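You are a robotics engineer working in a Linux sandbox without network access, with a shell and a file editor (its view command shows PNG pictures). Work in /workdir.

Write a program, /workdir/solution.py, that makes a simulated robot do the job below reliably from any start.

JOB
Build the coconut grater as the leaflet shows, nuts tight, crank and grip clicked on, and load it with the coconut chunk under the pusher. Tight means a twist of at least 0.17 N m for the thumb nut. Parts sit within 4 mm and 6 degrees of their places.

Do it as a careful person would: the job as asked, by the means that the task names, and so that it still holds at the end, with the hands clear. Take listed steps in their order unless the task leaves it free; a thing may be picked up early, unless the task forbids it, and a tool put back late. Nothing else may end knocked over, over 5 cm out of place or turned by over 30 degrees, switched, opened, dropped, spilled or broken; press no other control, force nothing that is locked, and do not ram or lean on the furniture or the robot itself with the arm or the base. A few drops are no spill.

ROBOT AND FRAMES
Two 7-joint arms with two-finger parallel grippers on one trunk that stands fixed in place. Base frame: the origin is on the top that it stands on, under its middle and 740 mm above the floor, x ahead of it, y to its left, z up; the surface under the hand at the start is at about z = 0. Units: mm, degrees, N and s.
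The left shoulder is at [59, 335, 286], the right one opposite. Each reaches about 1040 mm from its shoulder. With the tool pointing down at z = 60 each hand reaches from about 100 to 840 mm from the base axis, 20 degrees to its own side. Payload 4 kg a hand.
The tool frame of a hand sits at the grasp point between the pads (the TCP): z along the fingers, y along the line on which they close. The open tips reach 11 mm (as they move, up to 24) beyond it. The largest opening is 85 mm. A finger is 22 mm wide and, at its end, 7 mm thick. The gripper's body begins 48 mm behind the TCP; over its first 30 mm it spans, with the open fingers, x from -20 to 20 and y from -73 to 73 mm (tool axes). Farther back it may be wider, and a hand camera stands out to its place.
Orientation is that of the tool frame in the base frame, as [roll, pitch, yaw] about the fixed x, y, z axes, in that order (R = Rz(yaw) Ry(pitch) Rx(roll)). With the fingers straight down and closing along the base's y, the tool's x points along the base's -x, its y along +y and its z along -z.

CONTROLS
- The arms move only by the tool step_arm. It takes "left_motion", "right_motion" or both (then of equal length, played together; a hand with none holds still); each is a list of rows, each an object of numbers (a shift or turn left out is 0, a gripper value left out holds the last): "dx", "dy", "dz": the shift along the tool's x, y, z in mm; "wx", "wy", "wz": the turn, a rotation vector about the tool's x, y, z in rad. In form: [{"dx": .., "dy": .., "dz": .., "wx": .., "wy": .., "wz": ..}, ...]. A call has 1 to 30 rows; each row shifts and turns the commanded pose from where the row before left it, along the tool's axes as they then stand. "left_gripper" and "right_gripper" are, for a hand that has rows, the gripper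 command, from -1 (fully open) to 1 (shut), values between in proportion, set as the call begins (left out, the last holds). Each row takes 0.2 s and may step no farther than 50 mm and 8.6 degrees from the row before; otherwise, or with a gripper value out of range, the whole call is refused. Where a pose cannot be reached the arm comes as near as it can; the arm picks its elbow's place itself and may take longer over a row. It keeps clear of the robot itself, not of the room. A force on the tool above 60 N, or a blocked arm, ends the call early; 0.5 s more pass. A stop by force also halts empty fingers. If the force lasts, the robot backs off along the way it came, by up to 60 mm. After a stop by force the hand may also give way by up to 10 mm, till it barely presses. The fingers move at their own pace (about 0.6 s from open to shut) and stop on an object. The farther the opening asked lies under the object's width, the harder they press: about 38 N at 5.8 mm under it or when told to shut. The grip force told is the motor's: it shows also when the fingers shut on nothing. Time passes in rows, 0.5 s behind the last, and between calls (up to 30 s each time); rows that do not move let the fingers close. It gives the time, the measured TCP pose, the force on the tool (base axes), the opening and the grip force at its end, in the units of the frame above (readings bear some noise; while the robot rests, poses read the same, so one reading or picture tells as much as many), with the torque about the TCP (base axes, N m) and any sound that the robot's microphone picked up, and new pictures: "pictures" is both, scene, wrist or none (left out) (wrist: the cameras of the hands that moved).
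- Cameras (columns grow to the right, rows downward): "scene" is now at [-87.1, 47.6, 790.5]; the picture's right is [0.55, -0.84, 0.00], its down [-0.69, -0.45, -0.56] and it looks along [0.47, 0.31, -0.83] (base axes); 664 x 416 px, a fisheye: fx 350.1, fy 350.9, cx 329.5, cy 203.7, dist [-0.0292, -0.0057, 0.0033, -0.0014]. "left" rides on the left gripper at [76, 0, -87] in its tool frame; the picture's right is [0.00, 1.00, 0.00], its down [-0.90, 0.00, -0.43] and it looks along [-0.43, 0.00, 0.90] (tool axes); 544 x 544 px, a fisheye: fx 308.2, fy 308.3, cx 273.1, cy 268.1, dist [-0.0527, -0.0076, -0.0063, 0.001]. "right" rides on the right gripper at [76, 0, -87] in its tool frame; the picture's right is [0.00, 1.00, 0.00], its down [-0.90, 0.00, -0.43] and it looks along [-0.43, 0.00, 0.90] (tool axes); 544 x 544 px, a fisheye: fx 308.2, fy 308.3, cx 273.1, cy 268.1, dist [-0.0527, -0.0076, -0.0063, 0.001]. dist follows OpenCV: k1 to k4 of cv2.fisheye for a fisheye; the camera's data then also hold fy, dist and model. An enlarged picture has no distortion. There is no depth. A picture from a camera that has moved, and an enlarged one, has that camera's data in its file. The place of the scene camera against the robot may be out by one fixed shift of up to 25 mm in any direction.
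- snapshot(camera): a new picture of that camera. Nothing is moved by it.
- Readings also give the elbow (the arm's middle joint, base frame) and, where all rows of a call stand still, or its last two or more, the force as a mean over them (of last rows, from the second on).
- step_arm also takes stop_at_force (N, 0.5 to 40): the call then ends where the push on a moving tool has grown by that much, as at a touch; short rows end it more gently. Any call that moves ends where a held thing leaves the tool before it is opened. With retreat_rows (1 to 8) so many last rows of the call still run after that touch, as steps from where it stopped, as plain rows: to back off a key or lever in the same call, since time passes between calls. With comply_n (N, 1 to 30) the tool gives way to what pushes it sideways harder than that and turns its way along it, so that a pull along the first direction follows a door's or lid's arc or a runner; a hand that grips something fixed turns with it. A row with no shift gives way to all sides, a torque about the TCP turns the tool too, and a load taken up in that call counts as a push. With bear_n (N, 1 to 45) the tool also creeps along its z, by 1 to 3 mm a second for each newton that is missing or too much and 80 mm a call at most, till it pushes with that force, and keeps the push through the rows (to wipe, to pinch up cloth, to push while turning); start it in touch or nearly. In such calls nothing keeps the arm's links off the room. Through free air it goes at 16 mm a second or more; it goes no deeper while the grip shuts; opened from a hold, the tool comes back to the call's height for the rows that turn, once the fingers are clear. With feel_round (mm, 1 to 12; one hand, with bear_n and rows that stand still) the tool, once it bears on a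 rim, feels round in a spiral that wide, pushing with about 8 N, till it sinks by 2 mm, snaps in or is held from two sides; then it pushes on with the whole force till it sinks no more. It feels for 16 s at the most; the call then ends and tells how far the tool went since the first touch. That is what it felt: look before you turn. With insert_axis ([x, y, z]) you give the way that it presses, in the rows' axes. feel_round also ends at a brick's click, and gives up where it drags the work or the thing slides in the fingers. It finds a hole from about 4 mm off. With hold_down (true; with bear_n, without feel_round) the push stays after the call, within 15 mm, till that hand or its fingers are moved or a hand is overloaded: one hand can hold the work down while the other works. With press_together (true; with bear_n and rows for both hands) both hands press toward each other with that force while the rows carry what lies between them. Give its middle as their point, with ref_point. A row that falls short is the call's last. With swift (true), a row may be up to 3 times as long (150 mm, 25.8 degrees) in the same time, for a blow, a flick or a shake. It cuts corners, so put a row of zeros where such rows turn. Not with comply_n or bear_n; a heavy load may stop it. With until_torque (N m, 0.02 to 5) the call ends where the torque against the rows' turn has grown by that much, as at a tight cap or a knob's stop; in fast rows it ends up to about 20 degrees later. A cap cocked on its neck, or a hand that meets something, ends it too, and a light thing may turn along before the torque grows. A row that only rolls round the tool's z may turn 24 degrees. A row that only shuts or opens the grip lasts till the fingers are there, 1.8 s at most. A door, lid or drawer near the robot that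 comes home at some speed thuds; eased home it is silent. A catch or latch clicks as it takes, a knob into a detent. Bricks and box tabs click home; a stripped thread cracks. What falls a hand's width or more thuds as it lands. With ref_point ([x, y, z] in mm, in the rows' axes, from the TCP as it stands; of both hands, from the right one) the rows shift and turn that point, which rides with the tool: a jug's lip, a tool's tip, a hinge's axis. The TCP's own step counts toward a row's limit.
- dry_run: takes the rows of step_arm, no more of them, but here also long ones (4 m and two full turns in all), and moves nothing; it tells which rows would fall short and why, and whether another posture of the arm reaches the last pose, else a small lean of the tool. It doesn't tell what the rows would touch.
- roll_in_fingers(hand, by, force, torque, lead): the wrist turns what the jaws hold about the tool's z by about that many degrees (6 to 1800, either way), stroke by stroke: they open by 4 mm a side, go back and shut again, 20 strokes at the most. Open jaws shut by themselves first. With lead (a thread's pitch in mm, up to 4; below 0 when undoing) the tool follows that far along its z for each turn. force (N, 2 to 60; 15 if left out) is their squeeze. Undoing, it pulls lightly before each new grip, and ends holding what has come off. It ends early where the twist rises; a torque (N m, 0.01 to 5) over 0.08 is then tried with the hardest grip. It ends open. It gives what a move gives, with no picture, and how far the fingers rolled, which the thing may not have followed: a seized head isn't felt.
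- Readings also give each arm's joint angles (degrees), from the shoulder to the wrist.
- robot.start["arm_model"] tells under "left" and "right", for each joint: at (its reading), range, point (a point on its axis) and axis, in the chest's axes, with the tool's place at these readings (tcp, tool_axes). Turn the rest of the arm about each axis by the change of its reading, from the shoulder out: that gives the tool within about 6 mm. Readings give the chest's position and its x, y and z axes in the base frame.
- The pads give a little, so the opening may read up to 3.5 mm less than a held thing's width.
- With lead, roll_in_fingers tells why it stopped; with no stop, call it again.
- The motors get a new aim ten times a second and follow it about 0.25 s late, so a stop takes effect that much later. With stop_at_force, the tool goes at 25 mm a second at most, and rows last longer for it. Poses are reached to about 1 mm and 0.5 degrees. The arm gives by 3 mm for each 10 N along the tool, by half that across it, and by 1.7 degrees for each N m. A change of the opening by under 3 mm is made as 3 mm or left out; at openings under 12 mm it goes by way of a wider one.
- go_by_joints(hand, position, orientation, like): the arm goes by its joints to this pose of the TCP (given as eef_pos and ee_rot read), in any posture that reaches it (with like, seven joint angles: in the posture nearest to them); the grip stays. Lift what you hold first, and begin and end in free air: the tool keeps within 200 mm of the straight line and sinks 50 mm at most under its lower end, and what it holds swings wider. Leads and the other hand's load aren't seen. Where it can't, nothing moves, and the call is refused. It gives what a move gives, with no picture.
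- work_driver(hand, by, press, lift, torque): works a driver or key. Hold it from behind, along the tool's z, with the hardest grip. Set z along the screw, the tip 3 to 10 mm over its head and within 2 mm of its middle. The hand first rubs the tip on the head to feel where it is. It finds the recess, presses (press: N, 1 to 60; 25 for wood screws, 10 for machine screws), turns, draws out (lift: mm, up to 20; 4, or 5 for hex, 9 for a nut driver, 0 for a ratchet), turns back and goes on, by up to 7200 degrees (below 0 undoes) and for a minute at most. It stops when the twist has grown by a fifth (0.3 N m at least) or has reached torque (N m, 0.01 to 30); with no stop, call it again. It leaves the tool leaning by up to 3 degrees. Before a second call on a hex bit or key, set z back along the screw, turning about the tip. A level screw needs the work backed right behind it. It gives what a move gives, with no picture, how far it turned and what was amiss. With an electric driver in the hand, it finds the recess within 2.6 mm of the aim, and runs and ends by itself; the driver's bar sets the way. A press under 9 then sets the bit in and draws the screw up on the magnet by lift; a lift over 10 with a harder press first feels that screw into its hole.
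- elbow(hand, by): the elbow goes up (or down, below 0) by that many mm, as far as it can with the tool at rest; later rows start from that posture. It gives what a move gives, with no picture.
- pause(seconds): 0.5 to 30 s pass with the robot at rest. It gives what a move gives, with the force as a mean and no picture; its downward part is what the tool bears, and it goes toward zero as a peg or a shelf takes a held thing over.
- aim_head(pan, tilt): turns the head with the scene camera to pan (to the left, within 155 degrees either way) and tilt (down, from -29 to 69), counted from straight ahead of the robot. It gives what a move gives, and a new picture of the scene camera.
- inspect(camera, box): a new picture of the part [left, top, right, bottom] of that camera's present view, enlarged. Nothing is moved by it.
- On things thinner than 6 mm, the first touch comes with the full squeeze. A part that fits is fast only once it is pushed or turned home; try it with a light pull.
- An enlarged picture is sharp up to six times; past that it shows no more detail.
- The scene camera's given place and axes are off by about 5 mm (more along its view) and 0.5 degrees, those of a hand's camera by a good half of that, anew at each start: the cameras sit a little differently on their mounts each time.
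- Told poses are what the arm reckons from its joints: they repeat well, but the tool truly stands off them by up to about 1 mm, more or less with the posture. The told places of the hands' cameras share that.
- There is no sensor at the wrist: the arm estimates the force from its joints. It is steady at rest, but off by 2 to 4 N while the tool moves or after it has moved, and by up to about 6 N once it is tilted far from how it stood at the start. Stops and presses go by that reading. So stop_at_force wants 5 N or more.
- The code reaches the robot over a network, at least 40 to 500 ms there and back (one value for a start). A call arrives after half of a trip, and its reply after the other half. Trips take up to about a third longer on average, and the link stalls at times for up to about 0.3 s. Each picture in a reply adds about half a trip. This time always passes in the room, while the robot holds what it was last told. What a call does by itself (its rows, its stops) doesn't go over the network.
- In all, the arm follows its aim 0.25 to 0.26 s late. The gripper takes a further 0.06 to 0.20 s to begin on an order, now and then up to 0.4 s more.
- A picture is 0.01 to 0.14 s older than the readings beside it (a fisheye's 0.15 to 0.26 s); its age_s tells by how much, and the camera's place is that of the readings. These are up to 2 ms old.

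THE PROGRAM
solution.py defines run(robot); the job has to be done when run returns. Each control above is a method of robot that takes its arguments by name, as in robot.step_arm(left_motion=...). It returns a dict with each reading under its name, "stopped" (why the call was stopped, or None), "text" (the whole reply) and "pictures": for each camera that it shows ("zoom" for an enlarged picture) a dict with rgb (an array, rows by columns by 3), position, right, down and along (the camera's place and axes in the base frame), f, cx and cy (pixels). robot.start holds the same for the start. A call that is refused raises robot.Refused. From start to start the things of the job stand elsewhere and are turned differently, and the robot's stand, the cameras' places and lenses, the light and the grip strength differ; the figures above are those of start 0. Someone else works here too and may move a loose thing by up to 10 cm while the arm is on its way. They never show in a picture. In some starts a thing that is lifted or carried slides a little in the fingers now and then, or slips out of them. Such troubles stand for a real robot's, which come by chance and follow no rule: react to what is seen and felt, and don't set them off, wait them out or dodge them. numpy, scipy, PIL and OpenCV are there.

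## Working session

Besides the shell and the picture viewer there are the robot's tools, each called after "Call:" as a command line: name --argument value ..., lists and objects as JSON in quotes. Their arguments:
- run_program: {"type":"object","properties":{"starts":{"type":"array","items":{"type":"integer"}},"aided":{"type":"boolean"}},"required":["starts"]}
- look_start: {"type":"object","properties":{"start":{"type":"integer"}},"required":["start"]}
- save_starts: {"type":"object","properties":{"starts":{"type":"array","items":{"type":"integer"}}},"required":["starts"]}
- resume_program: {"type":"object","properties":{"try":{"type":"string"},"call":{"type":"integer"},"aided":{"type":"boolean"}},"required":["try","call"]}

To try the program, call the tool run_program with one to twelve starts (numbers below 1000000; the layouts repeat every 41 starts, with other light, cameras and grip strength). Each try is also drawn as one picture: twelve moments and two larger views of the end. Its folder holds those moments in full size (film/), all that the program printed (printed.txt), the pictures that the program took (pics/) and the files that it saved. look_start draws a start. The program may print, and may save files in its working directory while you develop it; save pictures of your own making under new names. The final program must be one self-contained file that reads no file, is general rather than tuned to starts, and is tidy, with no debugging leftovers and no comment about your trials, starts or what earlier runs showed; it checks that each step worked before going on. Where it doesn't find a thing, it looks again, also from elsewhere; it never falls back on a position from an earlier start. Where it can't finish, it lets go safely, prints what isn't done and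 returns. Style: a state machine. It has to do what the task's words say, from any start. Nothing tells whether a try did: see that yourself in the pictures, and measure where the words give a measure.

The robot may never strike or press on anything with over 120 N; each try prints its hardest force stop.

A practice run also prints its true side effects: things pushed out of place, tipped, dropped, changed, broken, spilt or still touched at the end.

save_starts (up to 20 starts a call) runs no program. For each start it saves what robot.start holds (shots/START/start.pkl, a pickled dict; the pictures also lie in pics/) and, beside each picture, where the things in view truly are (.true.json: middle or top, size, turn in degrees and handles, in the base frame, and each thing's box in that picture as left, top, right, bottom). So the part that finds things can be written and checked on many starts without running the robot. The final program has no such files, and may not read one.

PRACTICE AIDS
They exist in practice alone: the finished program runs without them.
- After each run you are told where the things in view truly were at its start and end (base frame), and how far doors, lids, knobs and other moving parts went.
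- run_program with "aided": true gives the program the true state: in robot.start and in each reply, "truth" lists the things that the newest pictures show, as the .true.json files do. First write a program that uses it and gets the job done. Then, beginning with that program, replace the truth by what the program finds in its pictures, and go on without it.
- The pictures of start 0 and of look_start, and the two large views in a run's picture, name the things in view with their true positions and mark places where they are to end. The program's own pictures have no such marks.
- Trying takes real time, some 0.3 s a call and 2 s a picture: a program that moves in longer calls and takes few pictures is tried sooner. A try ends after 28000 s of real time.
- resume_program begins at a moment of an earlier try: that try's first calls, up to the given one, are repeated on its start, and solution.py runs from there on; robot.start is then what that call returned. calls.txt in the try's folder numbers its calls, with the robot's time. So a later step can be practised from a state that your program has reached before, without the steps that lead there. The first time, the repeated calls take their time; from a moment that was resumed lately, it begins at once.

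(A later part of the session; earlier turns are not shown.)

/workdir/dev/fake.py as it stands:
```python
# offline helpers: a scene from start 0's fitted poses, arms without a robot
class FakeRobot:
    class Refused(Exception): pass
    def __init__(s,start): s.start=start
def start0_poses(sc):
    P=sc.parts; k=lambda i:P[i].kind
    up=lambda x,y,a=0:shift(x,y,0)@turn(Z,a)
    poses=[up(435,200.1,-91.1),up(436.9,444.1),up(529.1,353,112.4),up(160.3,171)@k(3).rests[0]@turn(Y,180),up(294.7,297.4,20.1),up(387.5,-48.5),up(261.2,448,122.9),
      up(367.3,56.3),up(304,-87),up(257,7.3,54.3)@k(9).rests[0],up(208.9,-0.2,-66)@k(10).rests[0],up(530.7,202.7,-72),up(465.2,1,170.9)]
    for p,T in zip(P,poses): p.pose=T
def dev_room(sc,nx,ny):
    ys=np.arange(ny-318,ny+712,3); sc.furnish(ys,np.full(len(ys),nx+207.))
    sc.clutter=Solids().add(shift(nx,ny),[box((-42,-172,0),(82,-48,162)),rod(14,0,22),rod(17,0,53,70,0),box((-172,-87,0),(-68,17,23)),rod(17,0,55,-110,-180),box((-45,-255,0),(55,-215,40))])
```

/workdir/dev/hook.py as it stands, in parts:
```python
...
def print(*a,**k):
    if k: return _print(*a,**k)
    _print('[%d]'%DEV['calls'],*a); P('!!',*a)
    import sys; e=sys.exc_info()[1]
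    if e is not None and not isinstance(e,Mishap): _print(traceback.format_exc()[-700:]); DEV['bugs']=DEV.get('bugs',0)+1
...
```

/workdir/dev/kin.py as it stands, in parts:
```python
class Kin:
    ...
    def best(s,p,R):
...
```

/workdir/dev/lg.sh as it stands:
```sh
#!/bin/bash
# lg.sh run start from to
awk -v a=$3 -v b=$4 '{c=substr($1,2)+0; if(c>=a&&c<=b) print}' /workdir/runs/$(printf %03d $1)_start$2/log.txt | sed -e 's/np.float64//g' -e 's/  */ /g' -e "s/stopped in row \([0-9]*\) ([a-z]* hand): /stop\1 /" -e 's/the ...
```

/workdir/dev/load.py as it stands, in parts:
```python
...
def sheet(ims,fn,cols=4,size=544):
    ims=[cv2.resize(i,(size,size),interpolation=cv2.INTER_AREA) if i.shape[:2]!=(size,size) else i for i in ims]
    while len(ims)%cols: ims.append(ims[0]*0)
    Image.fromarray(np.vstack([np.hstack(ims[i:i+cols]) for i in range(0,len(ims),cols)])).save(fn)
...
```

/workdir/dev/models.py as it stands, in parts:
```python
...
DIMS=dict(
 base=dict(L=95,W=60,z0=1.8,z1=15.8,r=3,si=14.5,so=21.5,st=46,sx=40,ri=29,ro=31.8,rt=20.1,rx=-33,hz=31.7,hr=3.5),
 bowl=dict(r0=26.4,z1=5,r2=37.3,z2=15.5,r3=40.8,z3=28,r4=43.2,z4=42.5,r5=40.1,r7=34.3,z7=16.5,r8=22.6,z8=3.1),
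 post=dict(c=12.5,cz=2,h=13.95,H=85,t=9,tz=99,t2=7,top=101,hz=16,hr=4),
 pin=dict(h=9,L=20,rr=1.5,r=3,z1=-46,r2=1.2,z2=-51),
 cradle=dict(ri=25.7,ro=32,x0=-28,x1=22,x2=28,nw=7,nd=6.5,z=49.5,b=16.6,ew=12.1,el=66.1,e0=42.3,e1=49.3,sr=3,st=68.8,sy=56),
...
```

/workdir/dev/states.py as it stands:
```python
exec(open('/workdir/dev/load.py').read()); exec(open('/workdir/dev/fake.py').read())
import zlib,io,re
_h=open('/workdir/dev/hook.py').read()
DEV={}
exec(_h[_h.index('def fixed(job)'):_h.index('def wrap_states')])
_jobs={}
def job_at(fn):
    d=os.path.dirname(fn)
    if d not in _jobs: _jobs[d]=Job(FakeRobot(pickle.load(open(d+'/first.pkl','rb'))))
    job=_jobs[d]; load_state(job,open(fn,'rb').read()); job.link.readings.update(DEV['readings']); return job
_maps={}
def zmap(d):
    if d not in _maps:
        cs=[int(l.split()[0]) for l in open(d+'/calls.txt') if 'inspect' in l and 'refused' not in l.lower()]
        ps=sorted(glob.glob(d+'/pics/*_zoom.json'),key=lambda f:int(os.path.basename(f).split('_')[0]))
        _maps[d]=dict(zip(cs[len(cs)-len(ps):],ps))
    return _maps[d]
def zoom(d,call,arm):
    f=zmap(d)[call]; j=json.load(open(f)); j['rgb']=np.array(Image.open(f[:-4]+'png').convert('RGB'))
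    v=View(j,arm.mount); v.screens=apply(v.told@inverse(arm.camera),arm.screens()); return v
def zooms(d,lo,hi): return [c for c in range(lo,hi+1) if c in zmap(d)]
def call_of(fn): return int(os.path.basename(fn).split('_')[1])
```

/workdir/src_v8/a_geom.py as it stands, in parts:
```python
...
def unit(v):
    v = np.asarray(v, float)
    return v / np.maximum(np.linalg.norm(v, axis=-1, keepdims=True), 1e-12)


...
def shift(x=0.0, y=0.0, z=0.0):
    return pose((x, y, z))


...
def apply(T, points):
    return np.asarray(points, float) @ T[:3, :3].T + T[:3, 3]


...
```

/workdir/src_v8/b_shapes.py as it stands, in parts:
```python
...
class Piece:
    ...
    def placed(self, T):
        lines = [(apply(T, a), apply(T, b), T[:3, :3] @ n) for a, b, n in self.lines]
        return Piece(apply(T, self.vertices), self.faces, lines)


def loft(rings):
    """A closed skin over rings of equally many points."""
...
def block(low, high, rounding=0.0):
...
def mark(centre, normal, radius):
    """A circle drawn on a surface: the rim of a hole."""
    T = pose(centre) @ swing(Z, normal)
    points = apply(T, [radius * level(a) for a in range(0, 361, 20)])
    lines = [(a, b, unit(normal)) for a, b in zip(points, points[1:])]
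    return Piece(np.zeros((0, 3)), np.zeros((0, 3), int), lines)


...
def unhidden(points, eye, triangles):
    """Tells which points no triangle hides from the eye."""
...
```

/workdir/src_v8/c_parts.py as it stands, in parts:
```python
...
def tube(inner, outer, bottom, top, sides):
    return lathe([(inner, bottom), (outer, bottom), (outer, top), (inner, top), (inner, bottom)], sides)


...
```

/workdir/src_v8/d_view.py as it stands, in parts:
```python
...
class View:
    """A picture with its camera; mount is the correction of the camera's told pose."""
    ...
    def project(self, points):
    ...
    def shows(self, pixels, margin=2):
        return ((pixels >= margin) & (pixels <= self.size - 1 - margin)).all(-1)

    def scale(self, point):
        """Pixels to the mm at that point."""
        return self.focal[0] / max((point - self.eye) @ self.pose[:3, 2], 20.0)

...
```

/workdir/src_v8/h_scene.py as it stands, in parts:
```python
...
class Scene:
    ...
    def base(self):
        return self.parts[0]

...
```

```bash
cd /workdir && cat >> dev/models.py <<'EOF'
DIMS['base3']=dict(L=95,W=60,z1=16,r=3.8,si=14.6,sj=14.6,so=21.5,sy=24.5,st=46,sx=40,ri=29.1,ro=31.8,rt=20,rx=-33,hz=32,hr=3.5)
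def m_base3(L,W,z1,r,si,sj,so,sy,st,sx,ri,ro,rt,rx,hz,hr):
    ring=lambda a,b,z:[(sx+a*i,b*j,z) for i,j in((1,1),(-1,1),(-1,-1),(1,-1))]
    return [replace(block((-L,-W,0),(L,W,z1),r),lines=[]),loft([ring(si,sj,z1),ring(so,sy,z1),ring(so,sy,st),ring(si,sj,st),ring(si,sj,z1)]),tube(ri,ro,z1,rt,32).placed(shift(rx)),*(mark((sx,s*sy,hz),s*Y,hr) for s in both)]
EOF
cp /tmp/views_base2.pkl /tmp/views_base3.pkl; OMP_NUM_THREADS=1 python3 dev/t36.py base3
```

```text
base3 {'L': 95.2, 'W': 60.1, 'z1': 16.1, 'r': 4.2, 'si': 14.7, 'sj': 14.7, 'so': 21.5, 'sy': 24.8, 'st': 45.8, 'sx': 40.2, 'ri': 29.1, 'ro': 31.8, 'rt': 19.7, 'rx': -33.1, 'hz': 32.2, 'hr': 3.5} score 0.74 -> 0.77 low z -2.07
```

View /workdir/pics/m_base3.jpg

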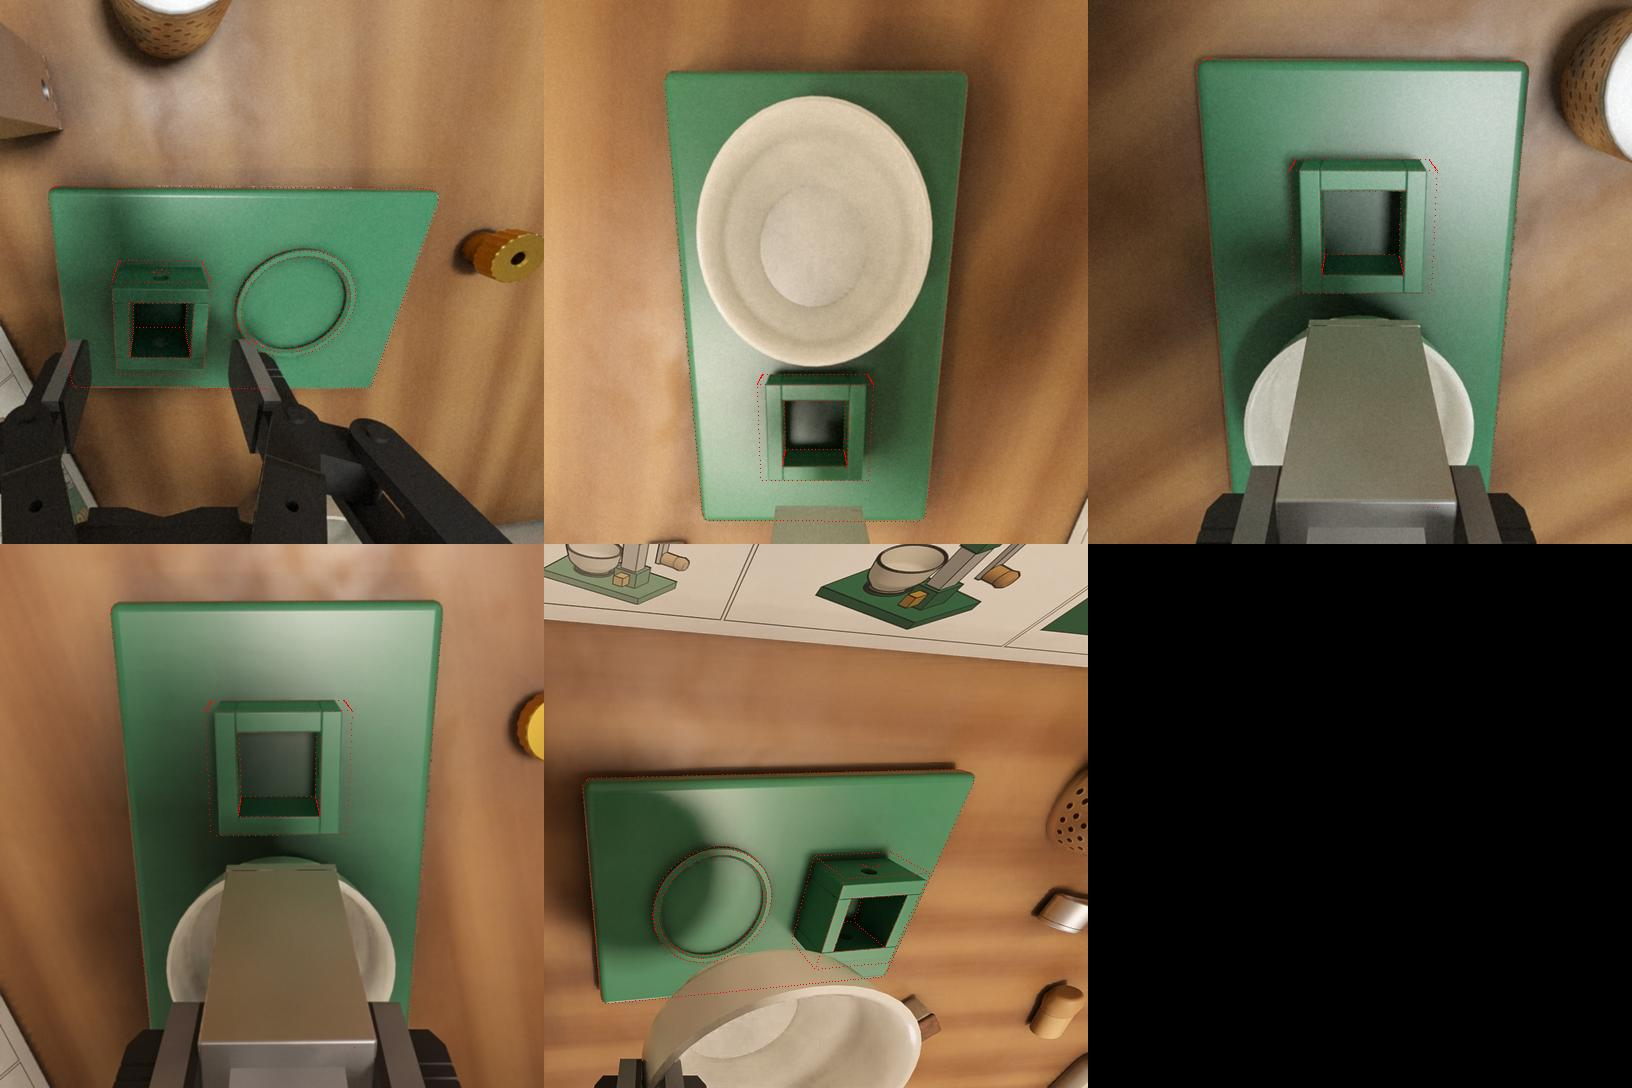

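```bash
cd /workdir && cat > dev/t43.py <<'EOF'
exec(open('/workdir/dev/states.py').read())
ims=[]
for s in (3,5,11,13,14,15,22,10):
    d=f'runs/045_start{s}'; fs=sorted(glob.glob(d+'/state_*.pkl'))
    job=job_at([f for f in fs if 'VERIFY' in f][-1]); pin=job.scene.parts[3]; c0=call_of([f for f in fs if 'VERIFY' in f][2]); best=[]
    B=job.scene.base.pose; hp=apply(B,(40,-23,36))
    for c,f in zmap(d).items():
        if c<c0: continue
        j=json.load(open(f)); j['rgb']=np.zeros((544,544,3),np.uint8); v=View(j); ray=unit(v.eye-hp)@B[:3,:3]
        if v.shows(v.project(hp),40) and abs(ray[1])<0.25 and unhidden(hp[None],v.eye,np.concatenate([apply(p.pose,p.kind.shape.triangles) for p in job.scene.parts[4:] if p.fitted]))[0]: best.append((v.scale(hp),c,ray))
    for sc,c,ray in sorted(best,key=lambda b:-b[0])[:2]:
        v=zoom(d,c,job.arms[0]); u=v.project(hp).astype(int); h=int(45*sc); im=cv2.getRectSubPix(v.rgb,(2*h,2*h),tuple(map(float,u))); ims.append(cv2.resize(im,(400,400),interpolation=cv2.INTER_CUBIC)); print(s,c,round(sc,1),ray)
sheet(ims[:12],'pics/a.jpg',4,400)
EOF
OMP_NUM_THREADS=1 python3 dev/t43.py
```

```text
3 571 5.1 [0.7  0.1  0.71]
3 570 2.5 [0.7  0.1  0.71]
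5 700 5.1 [0.69 0.11 0.72]
5 722 5.1 [0.69 0.13 0.71]
11 676 2.5 [ 0.18 -0.24  0.95]
11 615 1.7 [-0.46  0.07  0.89]
13 680 5.3 [0.7  0.1  0.71]
13 677 4.4 [ 0.72 -0.02  0.7 ]
14 737 4.1 [ 0.39 -0.21  0.9 ]
14 714 3.1 [ 0.52 -0.23  0.82]
15 786 5.1 [0.71 0.12 0.7 ]
15 812 5.1 [0.7  0.11 0.7 ]
22 565 4.6 [0.6  0.04 0.8 ]
22 605 2.5 [0.78 0.17 0.6 ]
10 778 5.4 [0.74 0.15 0.66]
10 649 5.3 [0.7  0.08 0.71]
```

View /workdir/pics/a.jpg

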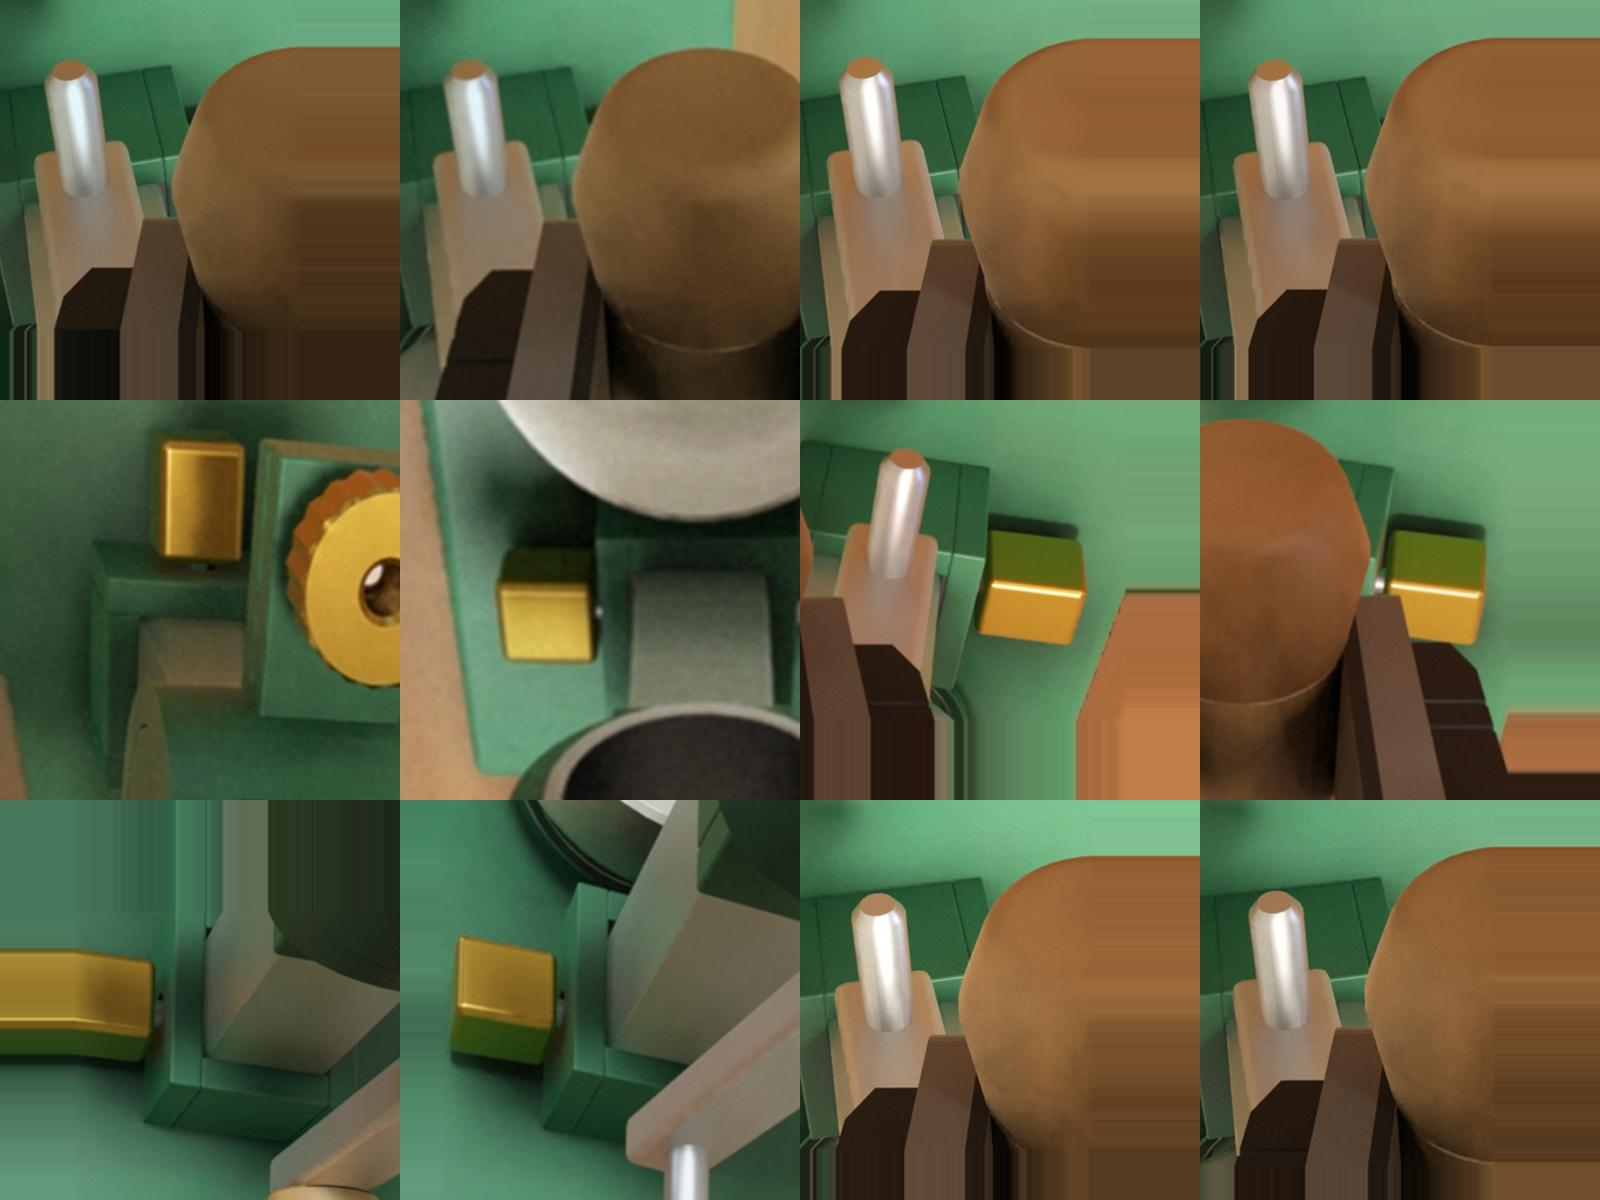

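```bash
cd /workdir && ls start0/pics; python3 -c "
from PIL import Image
im=Image.open('start0/pics/000_scene.png'); print(im.size); im.resize((im.width*2,im.height*2)).save('pics/a.png')"
```

```text
000_left.json
000_left.png
000_right.json
000_right.png
000_scene.json
000_scene.png
(664, 416)
```

View /workdir/pics/a.png

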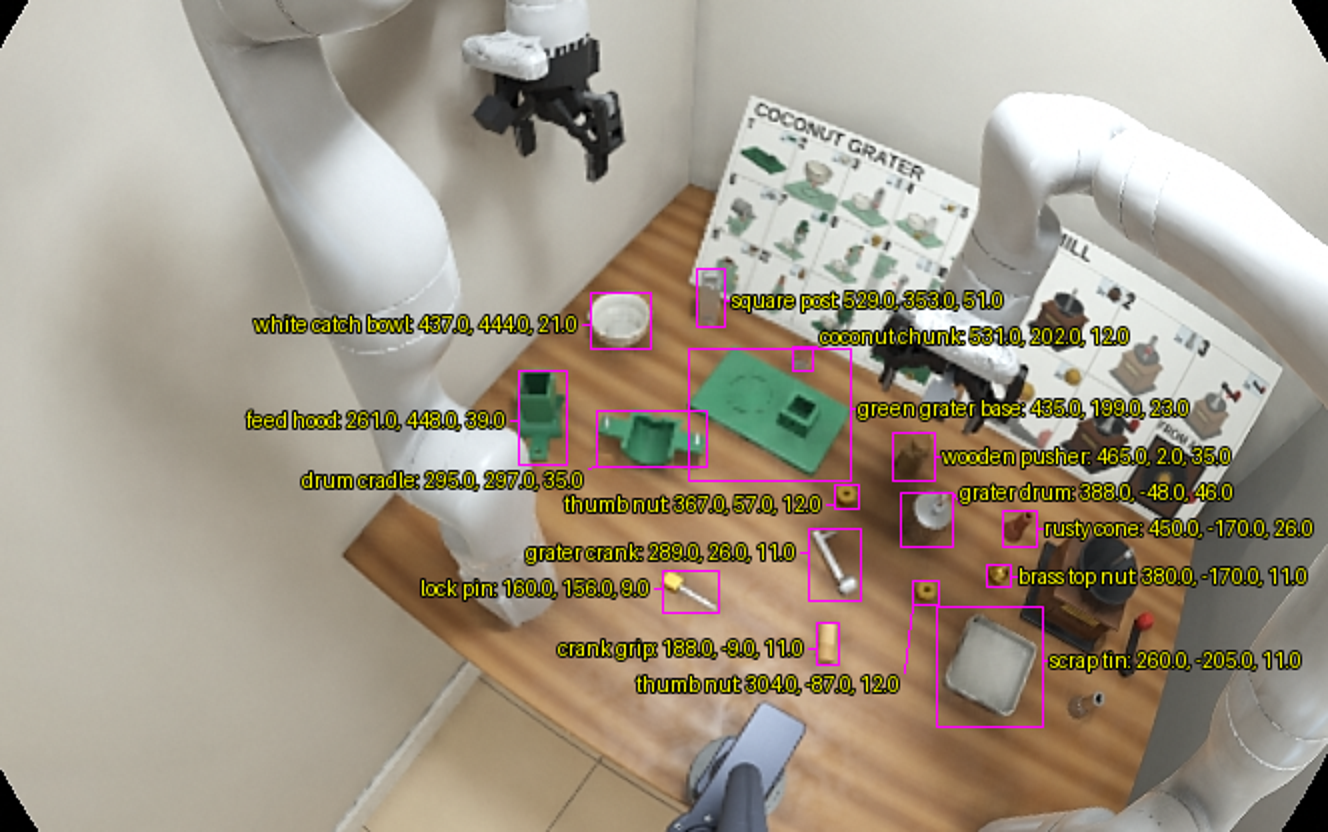

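```bash
cd /workdir && python3 -c "
from PIL import Image
a=Image.open('pics/leaf0.png'); b=Image.open('pics/leaf2.png'); im=Image.new('RGB',(2176,1088)); im.paste(a,(0,0)); im.paste(b,(0,544)); im.resize((1632,816)).save('pics/a.jpg',quality=90)"
```

```text
(no output)
```

View /workdir/pics/a.jpg

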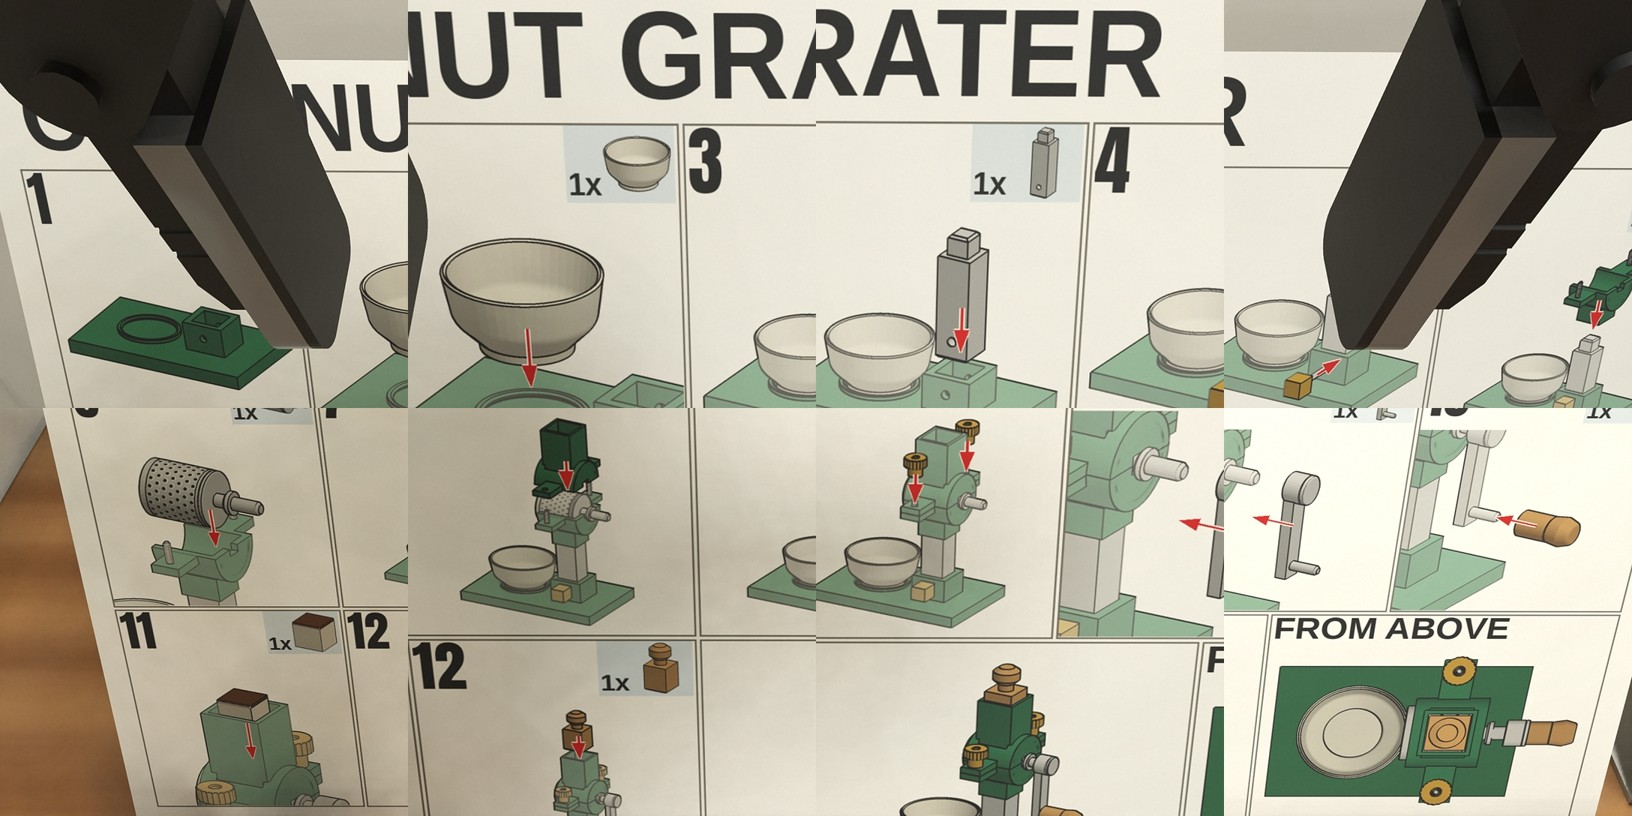

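```bash
cd /workdir && for s in 5 6 10 15; do echo "== $s"; dev/lg.sh 45 $s 0 2000 125 | awk '/^\[[0-9]+ [0-9]+s\] (INSERT|CLICK) crank grip/{f=1} /RECOVER|RELEASE/{if(f)print; f=0} f' | grep -v "^.*lag\|locate" | sed -e 's/step right//; s/step left//; s/ {} / /' | awk '{print}' | cut -c1-110 | head -48; done
```

```text
== 5
[662 1382s] INSERT crank grip 
[664 1387s]  15 {'t_force': 8} [426.5, 87.4, 97.7] F [-1.9, -2.9, 1.8] w 20.9 36.9 
[664 1387s] CLICK crank grip 
[665 1388s]  3 [426.9, 88.7, 97.7] F [-2.7, -7.5, 4.1] w 20.9 36.7 
[666 1390s]  3 [427.1, 89.1, 97.6] F [-3.3, -9.8, 3.8] w 20.9 36.5 
[667 1391s]  3 [427.5, 90.1, 97.5] F [-3.3, -12.9, 5.9] w 20.9 36.7 
[668 1392s]  3 [427.8, 90.5, 97.4] F [-4.0, -18.1, 7.4] w 20.9 37.3 
[669 1393s]  3 [428.0, 90.9, 97.4] F [-4.4, -21.6, 8.2] w 20.9 36.8 
[670 1394s]  3 [428.3, 91.5, 97.9] F [-4.8, -25.4, 9.9] w 20.9 36.5 
[671 1396s]  3 [428.6, 92.8, 98.0] F [-3.9, -27.6, 8.2] w 20.9 37.2 
[672 1397s]  3 [428.8, 93.1, 98.0] F [-5.3, -31.2, 9.9] w 20.9 36.7 
[673 1398s]  3 [429.1, 93.2, 97.8] F [-6.1, -35.2, 11.0] w 20.9 36.8 
[674 1399s]  3 [429.4, 93.5, 97.8] F [-7.0, -41.0, 11.5] w 20.9 36.4 
[675 1401s]  3 [429.6, 93.8, 97.9] F [-7.2, -44.8, 14.7] w 20.9 37.0 
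[676 1402s]  3 [429.5, 93.9, 98.0] F [-6.3, -46.9, 14.8] w 20.9 36.4 
[677 1403s]  3 [429.4, 94.0, 98.0] F [-5.5, -48.7, 14.7] w 20.9 36.8 
[678 1404s]  3 [428.9, 94.2, 98.0] F [-4.2, -51.0, 14.5] w 20.9 36.9 
[679 1406s]  3 [428.6, 94.2, 98.1] F [-3.5, -51.8, 15.0] w 20.9 37.1 
[680 1409s]  13 [426.6, 86.5, 97.7] F [0.2, 1.0, 3.1] w 20.9 36.7 
[681 1410s]  5 {'t_force': 8} [426.6, 76.9, 98.0] F [-1.3, 5.0, 0.9] w 20.9 36.5 
[681 1410s] !! click: the crank grip does not click on
[681 1410s] RECOVER crank grip 
[701 1448s] INSERT crank grip 
[703 1452s]  15 {'t_force': 8} [426.9, 68.5, 97.6] F [-0.9, 4.2, 1.8] w 20.9 36.6 ['stop8 force
[703 1452s] !! insert: the crank grip stopped 16 mm short of its seat
[703 1452s] RECOVER crank grip 
[723 1488s] INSERT crank grip 
[725 1494s]  15 {'t_force': 8} [426.5, 87.8, 97.7] F [-1.3, -1.9, -0.2] w 20.9 37.2 
[725 1494s] CLICK crank grip 
[726 1495s]  3 [427.0, 88.9, 97.4] F [-1.5, -5.4, 0.2] w 20.9 36.8 
[727 1496s]  3 [427.4, 89.6, 97.2] F [-1.7, -8.9, 1.8] w 20.9 36.8 
[728 1497s]  3 [427.7, 90.5, 97.4] F [-2.1, -11.4, 2.6] w 20.9 36.8 
[729 1499s]  3 [427.9, 90.7, 97.4] F [-2.7, -16.1, 3.6] w 20.9 37.1 
[730 1500s]  3 [428.2, 91.4, 97.4] F [-3.0, -19.2, 4.4] w 20.9 37.1 
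[731 1501s]  3 [428.4, 92.3, 97.4] F [-3.6, -23.1, 6.7] w 20.9 36.6 
[732 1502s]  3 [428.6, 92.8, 97.5] F [-4.3, -27.4, 7.8] w 20.9 36.5 
[733 1504s]  3 [428.9, 93.2, 97.5] F [-4.8, -31.8, 8.7] w 20.9 36.7 
[734 1505s]  3 [429.2, 93.6, 97.6] F [-5.3, -35.2, 9.5] w 20.9 36.9 
[735 1506s]  3 [429.5, 93.9, 97.6] F [-6.7, -39.8, 10.8] w 20.9 36.6 
[736 1507s]  3 [429.9, 94.2, 97.7] F [-7.4, -43.8, 11.9] w 20.9 36.4 
[737 1508s]  3 [429.8, 94.3, 97.7] F [-5.8, -48.1, 13.0] w 20.9 37.4 
[738 1510s]  3 [429.7, 94.5, 98.0] F [-4.9, -48.8, 12.4] w 20.9 37.0 ['heard: snap']
[739 1513s]  12 [427.1, 85.2, 97.8] F [2.1, 3.6, 3.0] w 20.9 36.5 
[739 1513s] RELEASE crank grip 
== 6
[625 1306s] INSERT crank grip 
[627 1310s]  15 {'t_force': 8} [490.8, 39.8, 92.5] F [-1.1, -0.3, -1.7] w 20.7 44.0 ['stop7 force
[627 1310s] !! insert: the crank grip stopped 19 mm short of its seat
[627 1310s] RECOVER crank grip 
[647 1348s] INSERT crank grip 
[649 1352s]  15 {'t_force': 8} [491.4, 41.7, 94.6] F [-1.2, -0.8, 0.0] w 20.7 43.7 ['stop7 force
[649 1352s] !! insert: the crank grip stopped 18 mm short of its seat
[649 1352s] RECOVER crank grip 
[669 1391s] INSERT crank grip 
[671 1395s]  15 {'t_force': 8} [492.0, 42.3, 94.9] F [0.9, 0.6, 0.1] w 20.7 43.6 ['stop8 force
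[671 1395s] !! insert: the crank grip stopped 18 mm short of its seat
[671 1395s] RECOVER crank grip 
[691 1435s] INSERT crank grip 
[693 1439s]  15 {'t_force': 8} [491.4, 41.8, 93.3] F [0.4, -1.3, -0.6] w 20.4 43.7 ['stop7 force
[693 1439s] !! insert: the crank grip stopped 20 mm short of its seat
[693 1439s] RECOVER crank grip 
[751 1553s] INSERT crank grip 
[753 1559s]  15 {'t_force': 8} [491.6, 66.5, 97.3] F [-0.1, -1.2, 2.0] w 20.7 43.5 
[753 1559s] CLICK crank grip 
[754 1560s]  3 [492.0, 67.3, 96.7] F [-1.1, -4.5, 2.3] w 20.7 43.4 
[755 1561s]  3 [492.4, 67.7, 96.5] F [-0.1, -7.5, 3.0] w 20.7 43.5 
[756 1562s]  3 [492.4, 68.3, 96.8] F [0.3, -9.7, 3.4] w 20.7 43.7 
[757 1564s]  3 [492.8, 69.0, 96.3] F [-0.2, -13.0, 4.7] w 20.7 44.1 
[758 1565s]  3 [492.9, 69.8, 96.6] F [-0.3, -15.2, 3.9] w 20.7 44.1 
[759 1566s]  3 [493.3, 71.0, 96.6] F [-0.8, -17.5, 4.3] w 20.7 44.2 
[760 1568s]  3 [493.4, 72.0, 96.5] F [-0.9, -20.9, 6.2] w 20.7 43.9 
[761 1569s]  3 [493.8, 72.3, 96.4] F [-2.3, -26.3, 7.2] w 20.7 43.7 
[762 1570s]  3 [494.0, 72.4, 96.5] F [-2.6, -29.6, 7.9] w 20.7 44.0 
[763 1571s]  3 [494.3, 72.7, 96.5] F [-4.4, -34.2, 9.8] w 20.7 43.8 
[764 1573s]  3 [494.5, 73.3, 96.5] F [-4.5, -37.1, 9.0] w 20.7 43.9 
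[765 1574s]  3 [495.0, 73.7, 96.4] F [-5.5, -41.3, 10.7] w 20.7 44.1 
[766 1575s]  3 [495.6, 74.6, 96.2] F [-6.5, -42.6, 12.2] w 20.7 43.7 
[767 1576s]  3 [496.5, 75.3, 96.3] F [-6.7, -44.2, 12.2] w 20.7 44.0 
[768 1578s]  3 [497.0, 75.8, 96.3] F [-7.0, -45.4, 14.5] w 20.7 44.0 
[769 1579s]  3 [497.3, 76.3, 96.3] F [-6.7, -46.1, 15.7] w 20.7 44.0 
[770 1580s]  3 [497.4, 76.4, 96.4] F [-6.8, -47.0, 16.2] w 20.7 44.0 
[771 1581s]  3 [497.6, 76.4, 96.5] F [-6.2, -47.7, 17.2] w 20.7 43.5 
[772 1585s]  15 [491.6, 63.0, 96.1] F [0.4, 2.0, -0.8] w 20.7 43.5 
[773 1587s]  5 {'t_force': 8} [492.0, 54.3, 96.4] F [-0.5, 0.4, -1.0] w 20.7 43.5 
[773 1587s] !! click: the crank grip does not click on
[773 1587s] RECOVER crank grip 
[795 1631s] INSERT crank grip 
[797 1636s]  15 {'t_force': 8} [492.9, 67.5, 96.1] F [-0.4, -1.4, 2.2] w 20.7 44.0 
[797 1636s] CLICK crank grip 
[798 1638s]  3 [492.9, 68.9, 96.0] F [-0.2, -3.1, 2.3] w 20.7 44.0 
[799 1639s]  3 [493.6, 69.8, 95.8] F [0.6, -4.5, 2.4] w 20.7 43.8 
[800 1640s]  3 [494.2, 70.9, 95.7] F [-0.1, -6.5, 2.3] w 20.7 44.2 
[801 1641s]  3 [494.3, 71.4, 95.6] F [0.2, -8.8, 2.9] w 20.7 44.3 
== 10
[626 1460s] INSERT crank grip 
[628 1464s]  15 {'t_force': 8} [448.8, 156.0, 97.1] F [-1.7, 1.5, 2.3] w 20.0 39.5 ['stop7 force
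[628 1464s] !! insert: the crank grip stopped 18 mm short of its seat
[628 1464s] RECOVER crank grip 
[650 1510s] INSERT crank grip 
[652 1516s]  15 {'t_force': 8} [445.9, 171.3, 96.5] F [-0.6, -2.1, 3.4] w 20.0 39.7 ['stop15 force
[652 1516s] CLICK crank grip 
[653 1517s]  3 [445.3, 172.2, 96.4] F [0.3, -4.0, 4.1] w 20.0 40.0 
[654 1519s]  3 [445.5, 174.4, 96.6] F [-0.3, -5.9, 5.2] w 20.0 39.9 
[655 1520s]  3 [445.8, 174.6, 96.6] F [0.2, -8.4, 5.5] w 20.0 40.1 
[656 1522s]  3 [446.2, 175.4, 96.6] F [0.3, -10.0, 5.3] w 20.0 40.2 
[657 1523s]  3 [446.4, 176.5, 96.7] F [0.1, -12.4, 7.0] w 20.0 40.2 
[658 1524s]  3 [446.3, 177.7, 96.6] F [0.4, -13.8, 7.2] w 20.0 40.1 
[659 1526s]  3 [446.4, 178.5, 96.3] F [0.2, -16.0, 7.7] w 20.0 39.6 
[660 1528s]  3 [446.8, 178.8, 96.2] F [-1.2, -20.8, 9.6] w 20.0 39.9 
[661 1529s]  3 [447.2, 179.4, 96.3] F [0.5, -21.9, 8.1] w 20.0 39.7 
[662 1530s]  3 [447.4, 179.8, 96.2] F [-1.0, -28.2, 8.1] w 20.0 40.2 
[663 1532s]  3 [447.7, 180.2, 96.1] F [-0.6, -32.3, 10.1] w 20.0 39.3 
[664 1533s]  3 [448.0, 180.8, 96.0] F [-0.8, -36.1, 9.1] w 20.0 39.9 
[665 1535s]  3 [448.3, 182.4, 95.8] F [0.1, -35.0, 9.1] w 20.0 40.1 
[666 1536s]  3 [448.7, 183.5, 95.6] F [1.0, -37.9, 10.4] w 20.0 40.0 
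[667 1538s]  3 [448.6, 185.1, 95.3] F [1.0, -40.2, 8.8] w 20.0 39.8 
[668 1541s]  12 [444.0, 172.7, 94.8] F [-0.6, 0.5, 3.7] w 20.0 39.4 
[669 1543s]  5 {'t_force': 8} [445.0, 164.5, 94.9] F [-1.7, 1.3, 3.5] w 20.0 39.4 
[669 1543s] !! click: the crank grip does not click on
[669 1543s] RECOVER crank grip 
[691 1590s] INSERT crank grip 
[693 1596s]  15 {'t_force': 8} [446.8, 176.3, 96.8] F [0.1, -7.1, 2.9] w 20.0 39.5 
[693 1596s] CLICK crank grip 
[694 1597s]  3 [446.6, 177.8, 97.0] F [0.7, -7.6, 2.7] w 20.0 39.3 
[695 1599s]  3 [446.7, 179.2, 96.6] F [0.6, -8.7, 2.8] w 20.0 39.6 
[696 1600s]  3 [446.8, 180.6, 96.8] F [0.7, -10.3, 3.7] w 20.0 40.0 
[697 1602s]  3 [447.1, 180.9, 96.8] F [0.1, -14.2, 3.7] w 20.0 40.1 
[698 1603s]  3 [447.1, 181.3, 96.9] F [0.6, -16.6, 4.1] w 20.0 39.9 
[699 1605s]  3 [447.4, 182.0, 96.9] F [0.2, -19.9, 6.2] w 20.0 39.6 
[700 1606s]  3 [447.6, 182.8, 97.0] F [-0.4, -23.0, 7.0] w 20.0 40.0 
[701 1608s]  3 [447.4, 183.7, 97.1] F [-0.2, -26.2, 7.5] w 20.0 40.3 
[702 1609s]  3 [447.6, 184.0, 97.0] F [-1.8, -30.5, 8.4] w 20.0 39.9 
[703 1610s]  3 [447.8, 184.2, 96.9] F [-1.9, -35.0, 8.9] w 20.0 39.4 
[704 1612s]  3 [448.0, 184.5, 96.9] F [-2.4, -38.0, 8.7] w 20.0 39.2 
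[705 1614s]  3 [448.4, 184.9, 96.9] F [-2.2, -42.3, 10.7] w 20.0 39.7 
[706 1615s]  3 [448.5, 185.1, 97.1] F [-1.4, -44.2, 10.1] w 20.0 39.7 
[707 1616s]  3 [448.5, 185.2, 97.1] F [-0.8, -46.1, 11.0] w 20.0 39.7 
[708 1618s]  3 [448.3, 185.3, 97.2] F [-0.7, -47.8, 12.2] w 20.0 39.9 
[709 1619s]  3 [448.0, 185.4, 97.2] F [0.9, -49.6, 13.1] w 20.0 40.0 
[710 1621s]  3 [447.7, 185.4, 96.9] F [1.8, -51.2, 13.8] w 20.0 40.2 
[711 1622s]  3 [448.9, 196.0, 95.6] F [1.0, -47.6, 7.6] w 20.0 39.6 
[712 1626s]  15 [447.1, 175.7, 96.8] F [-2.3, 0.9, -2.2] w 20.0 39.9 
== 15
[669 1374s] INSERT crank grip 
[671 1378s]  15 {'t_force': 8} [426.8, 3.3, 95.5] F [-0.3, 2.1, 2.7] w 20.5 36.7 ['stop7 force
[671 1378s] !! insert: the crank grip stopped 19 mm short of its seat
[671 1378s] RECOVER crank grip 
[693 1418s] INSERT crank grip 
[695 1422s]  15 {'t_force': 8} [427.4, -0.8, 92.0] F [-0.6, -0.8, 1.5] w 20.5 36.5 ['stop7 force
[695 1422s] !! insert: the crank grip stopped 19 mm short of its seat
[695 1422s] RECOVER crank grip 
[717 1460s] INSERT crank grip 
[719 1464s]  15 {'t_force': 8} [428.4, 0.7, 93.7] F [0.1, 1.1, 1.5] w 20.5 36.9 ['stop7 force
[719 1464s] !! insert: the crank grip stopped 19 mm short of its seat
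[719 1464s] RECOVER crank grip 
[740 1502s] INSERT crank grip 
[742 1506s]  15 {'t_force': 8} [428.8, 1.0, 90.8] F [-0.8, -0.3, 1.0] w 20.5 37.0 ['stop7 force
[742 1506s] !! insert: the crank grip stopped 20 mm short of its seat
[742 1506s] RECOVER crank grip 
[787 1588s] INSERT crank grip 
[789 1592s]  15 {'t_force': 8} [424.9, 3.6, 93.3] F [-0.7, -1.2, 0.3] w 20.1 36.8 ['stop8 force
[789 1592s] !! insert: the crank grip stopped 18 mm short of its seat
[789 1592s] RECOVER crank grip 
[813 1637s] INSERT crank grip 
[815 1642s]  15 {'t_force': 8} [420.7, 24.8, 96.9] F [-0.5, -3.7, 3.2] w 20.1 36.8 
[815 1642s] CLICK crank grip 
[816 1644s]  3 [420.7, 25.3, 96.8] F [0.0, -6.2, 2.6] w 20.1 37.2 
[817 1645s]  3 [420.7, 25.7, 96.6] F [0.4, -9.2, 3.0] w 20.1 37.0 
[818 1646s]  3 [420.9, 26.2, 96.4] F [-0.2, -12.4, 3.8] w 20.1 37.1 
[819 1647s]  3 [420.8, 27.3, 96.3] F [0.3, -15.0, 4.3] w 20.1 37.1 
[820 1648s]  3 [421.2, 28.2, 96.2] F [-0.5, -18.3, 5.0] w 20.1 36.5 
[821 1650s]  3 [421.4, 28.8, 96.4] F [0.1, -20.5, 6.0] w 20.1 37.0 
[822 1651s]  3 [421.7, 30.1, 96.6] F [-0.9, -24.4, 6.5] w 20.1 36.9 
[823 1652s]  3 [421.7, 30.3, 96.6] F [-0.4, -27.4, 6.9] w 20.1 36.5 
[824 1653s]  3 [421.8, 30.5, 96.5] F [-1.2, -31.0, 8.0] w 20.1 36.8 
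[825 1655s]  3 [421.9, 30.8, 96.6] F [-1.4, -36.6, 9.1] w 20.1 36.2 
[826 1656s]  3 [422.1, 31.1, 96.6] F [-2.0, -40.0, 9.7] w 20.1 36.9 
[827 1657s]  3 [422.2, 31.3, 96.6] F [-2.7, -44.9, 12.0] w 20.1 36.6 
[828 1658s]  3 [422.7, 31.7, 96.4] F [-3.6, -48.0, 13.0] w 20.1 36.6 
[829 1660s]  3 [423.2, 32.5, 96.3] F [-3.4, -48.9, 13.0] w 20.1 36.5 
[830 1661s]  3 [423.6, 32.8, 96.4] F [-3.9, -50.5, 15.1] w 20.1 36.9 
[831 1662s]  3 [423.9, 33.1, 96.4] F [-3.6, -51.8, 15.0] w 20.1 37.0 
[832 1663s]  3 [424.1, 33.2, 96.4] F [-2.7, -52.6, 17.1] w 20.1 36.7 
[833 1667s]  14 [419.4, 21.7, 96.8] F [-1.1, 1.9, 1.2] w 20.1 37.1 
[834 1668s]  5 {'t_force': 8} [419.6, 12.4, 96.7] F [-0.6, 1.5, 0.7] w 20.1 36.9 
[834 1668s] !! click: the crank grip does not click on
[834 1668s] RECOVER crank grip 
[858 1714s] INSERT crank grip 
[860 1718s]  15 {'t_force': 8} [426.1, 7.2, 94.2] F [-0.3, 0.1, 3.6] w 20.1 36.8 ['stop7 force
[860 1718s] !! insert: the crank grip stopped 18 mm short of its seat
[860 1718s] RECOVER crank grip 
```

```bash
cd /workdir && grep -h "locate hood\|preference\|hood" runs/045_start8/log.txt | sed 's/  */ /g' | cut -c1-130 | grep -B1 -A1 "preference\|blob\|GRASP\|SET_DOWN" | head -50; for s in 2 3 5 6 8 10 11 13 14 15 16 22; do echo -n "$s: "; awk '/locate/{n=$4; sc=sc" "$5} /preference/{printf "%s %s | ", n, $4; sc=""}' runs/045_start$s/log.txt | cut -c1-200; echo; done
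```

```text
[18 31s] blob [264. 401.] 889 hood 1.11 err[ 0.2 -0.6 -0.2] y-48.0 t0 #4
[75 253s] preference -32
[80 260s] preference 95
[82 262s] locate hood 0.79 d[-0.7 1.5 0.3] r[ 0. 0. -0.3] err[-0.5 1. 0.1] y-48.0 t0 #44
[82 262s] locate hood 0.85 d[ 0.1 -0.1 0.2] r[ 0. 0. -0.] err[-0.4 0.8 0.3] y-48.0 t0 #45
[82 262s] preference 4
[89 277s] locate hood 0.88 d[ 1.1 -0.7 -0.2] r[0. 0. 0.3] err[ 0.6 0.2 -0.1] y-48.0 t0 #46
[89 277s] locate hood 0.83 d[ 0.1 -0. -0.2] r[0. 0. 0.] err[ 0.7 0.2 -0.3] y-48.0 t0 #47
[89 277s] preference -11
[90 277s] locate hood 0.89 d[-0.3 -0.3 -0.1] r[0. 0. 0.] err[ 0.3 -0.1 -0.2] y-48.0 t0 #48
[90 277s] locate hood 0.83 d[ 0. -0. -0.2] r[ 0. 0. -0.] err[ 0.4 -0.1 -0.4] y-48.0 t0 #49
[90 277s] preference -10
[303 625s] APPROACH feed hood 
[307 636s] GRASP feed hood left 3.2 [-0.33, 0.37, -0.87]
[309 638s] locate hood 0.93 d[-1.9 0.9 -0. ] r[ 0. 0. -0.1] err[-1.5 0.8 -0.5] y-48.0 t0 #124
--
[351 692s] locate hood 0.90 d[-0.1 0. 0.3] r[ 0.3 0. -0.1] err[-0.3 -0.8 -0.5] y90.0 t0 #150
[353 704s] SET_DOWN feed hood left 7.2 [-0.37, 0.37, -0.85]
[354 704s] locate hood 0.91 d[-1. -0. -0.2] r[-0.2 0.3 0.1] err[-1.3 0.9 -1.1] y-45.0 t0 #151
--
[361 714s] APPROACH feed hood 
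[362 716s] GRASP feed hood left 1.3 [-0.18, 0.18, -0.97]
[364 717s] locate hood 0.87 d[ 0.2 -0.1 -0.1] r[0. 0. 0.] err[-1.7 0.1 -0.4] y-45.0 t0 #153
2: post 29 | cradle 106 | cradle 83 | hood 36 | cradle 88 | cradle 82 | cradle 104 | cradle 83 | cradle 15 | cradle 84 | cradle 87 | 

3: post -33 | cradle 120 | hood 42 | 

5: cradle 92 | hood 46 | post 33 | 

6: post 31 | cradle 92 | hood 36 | 

8: post -32 | cradle 95 | hood 4 | hood -11 | hood -10 | 

10: post 31 | cradle 86 | hood 25 | 

11: post 14 | post 12 | cradle 70 | hood 27 | 

13: hood -36 | post 32 | cradle 105 | 

14: post 33 | cradle 100 | hood 18 | 

15: post -32 | cradle 110 | hood 37 | 

16: post 0 | post 0 | post -18 | cradle 2 | cradle 76 | cradle 76 | hood 4 | hood -8 | hood -7 | 

22: cradle 100 | hood 44 | post 28 | 
```

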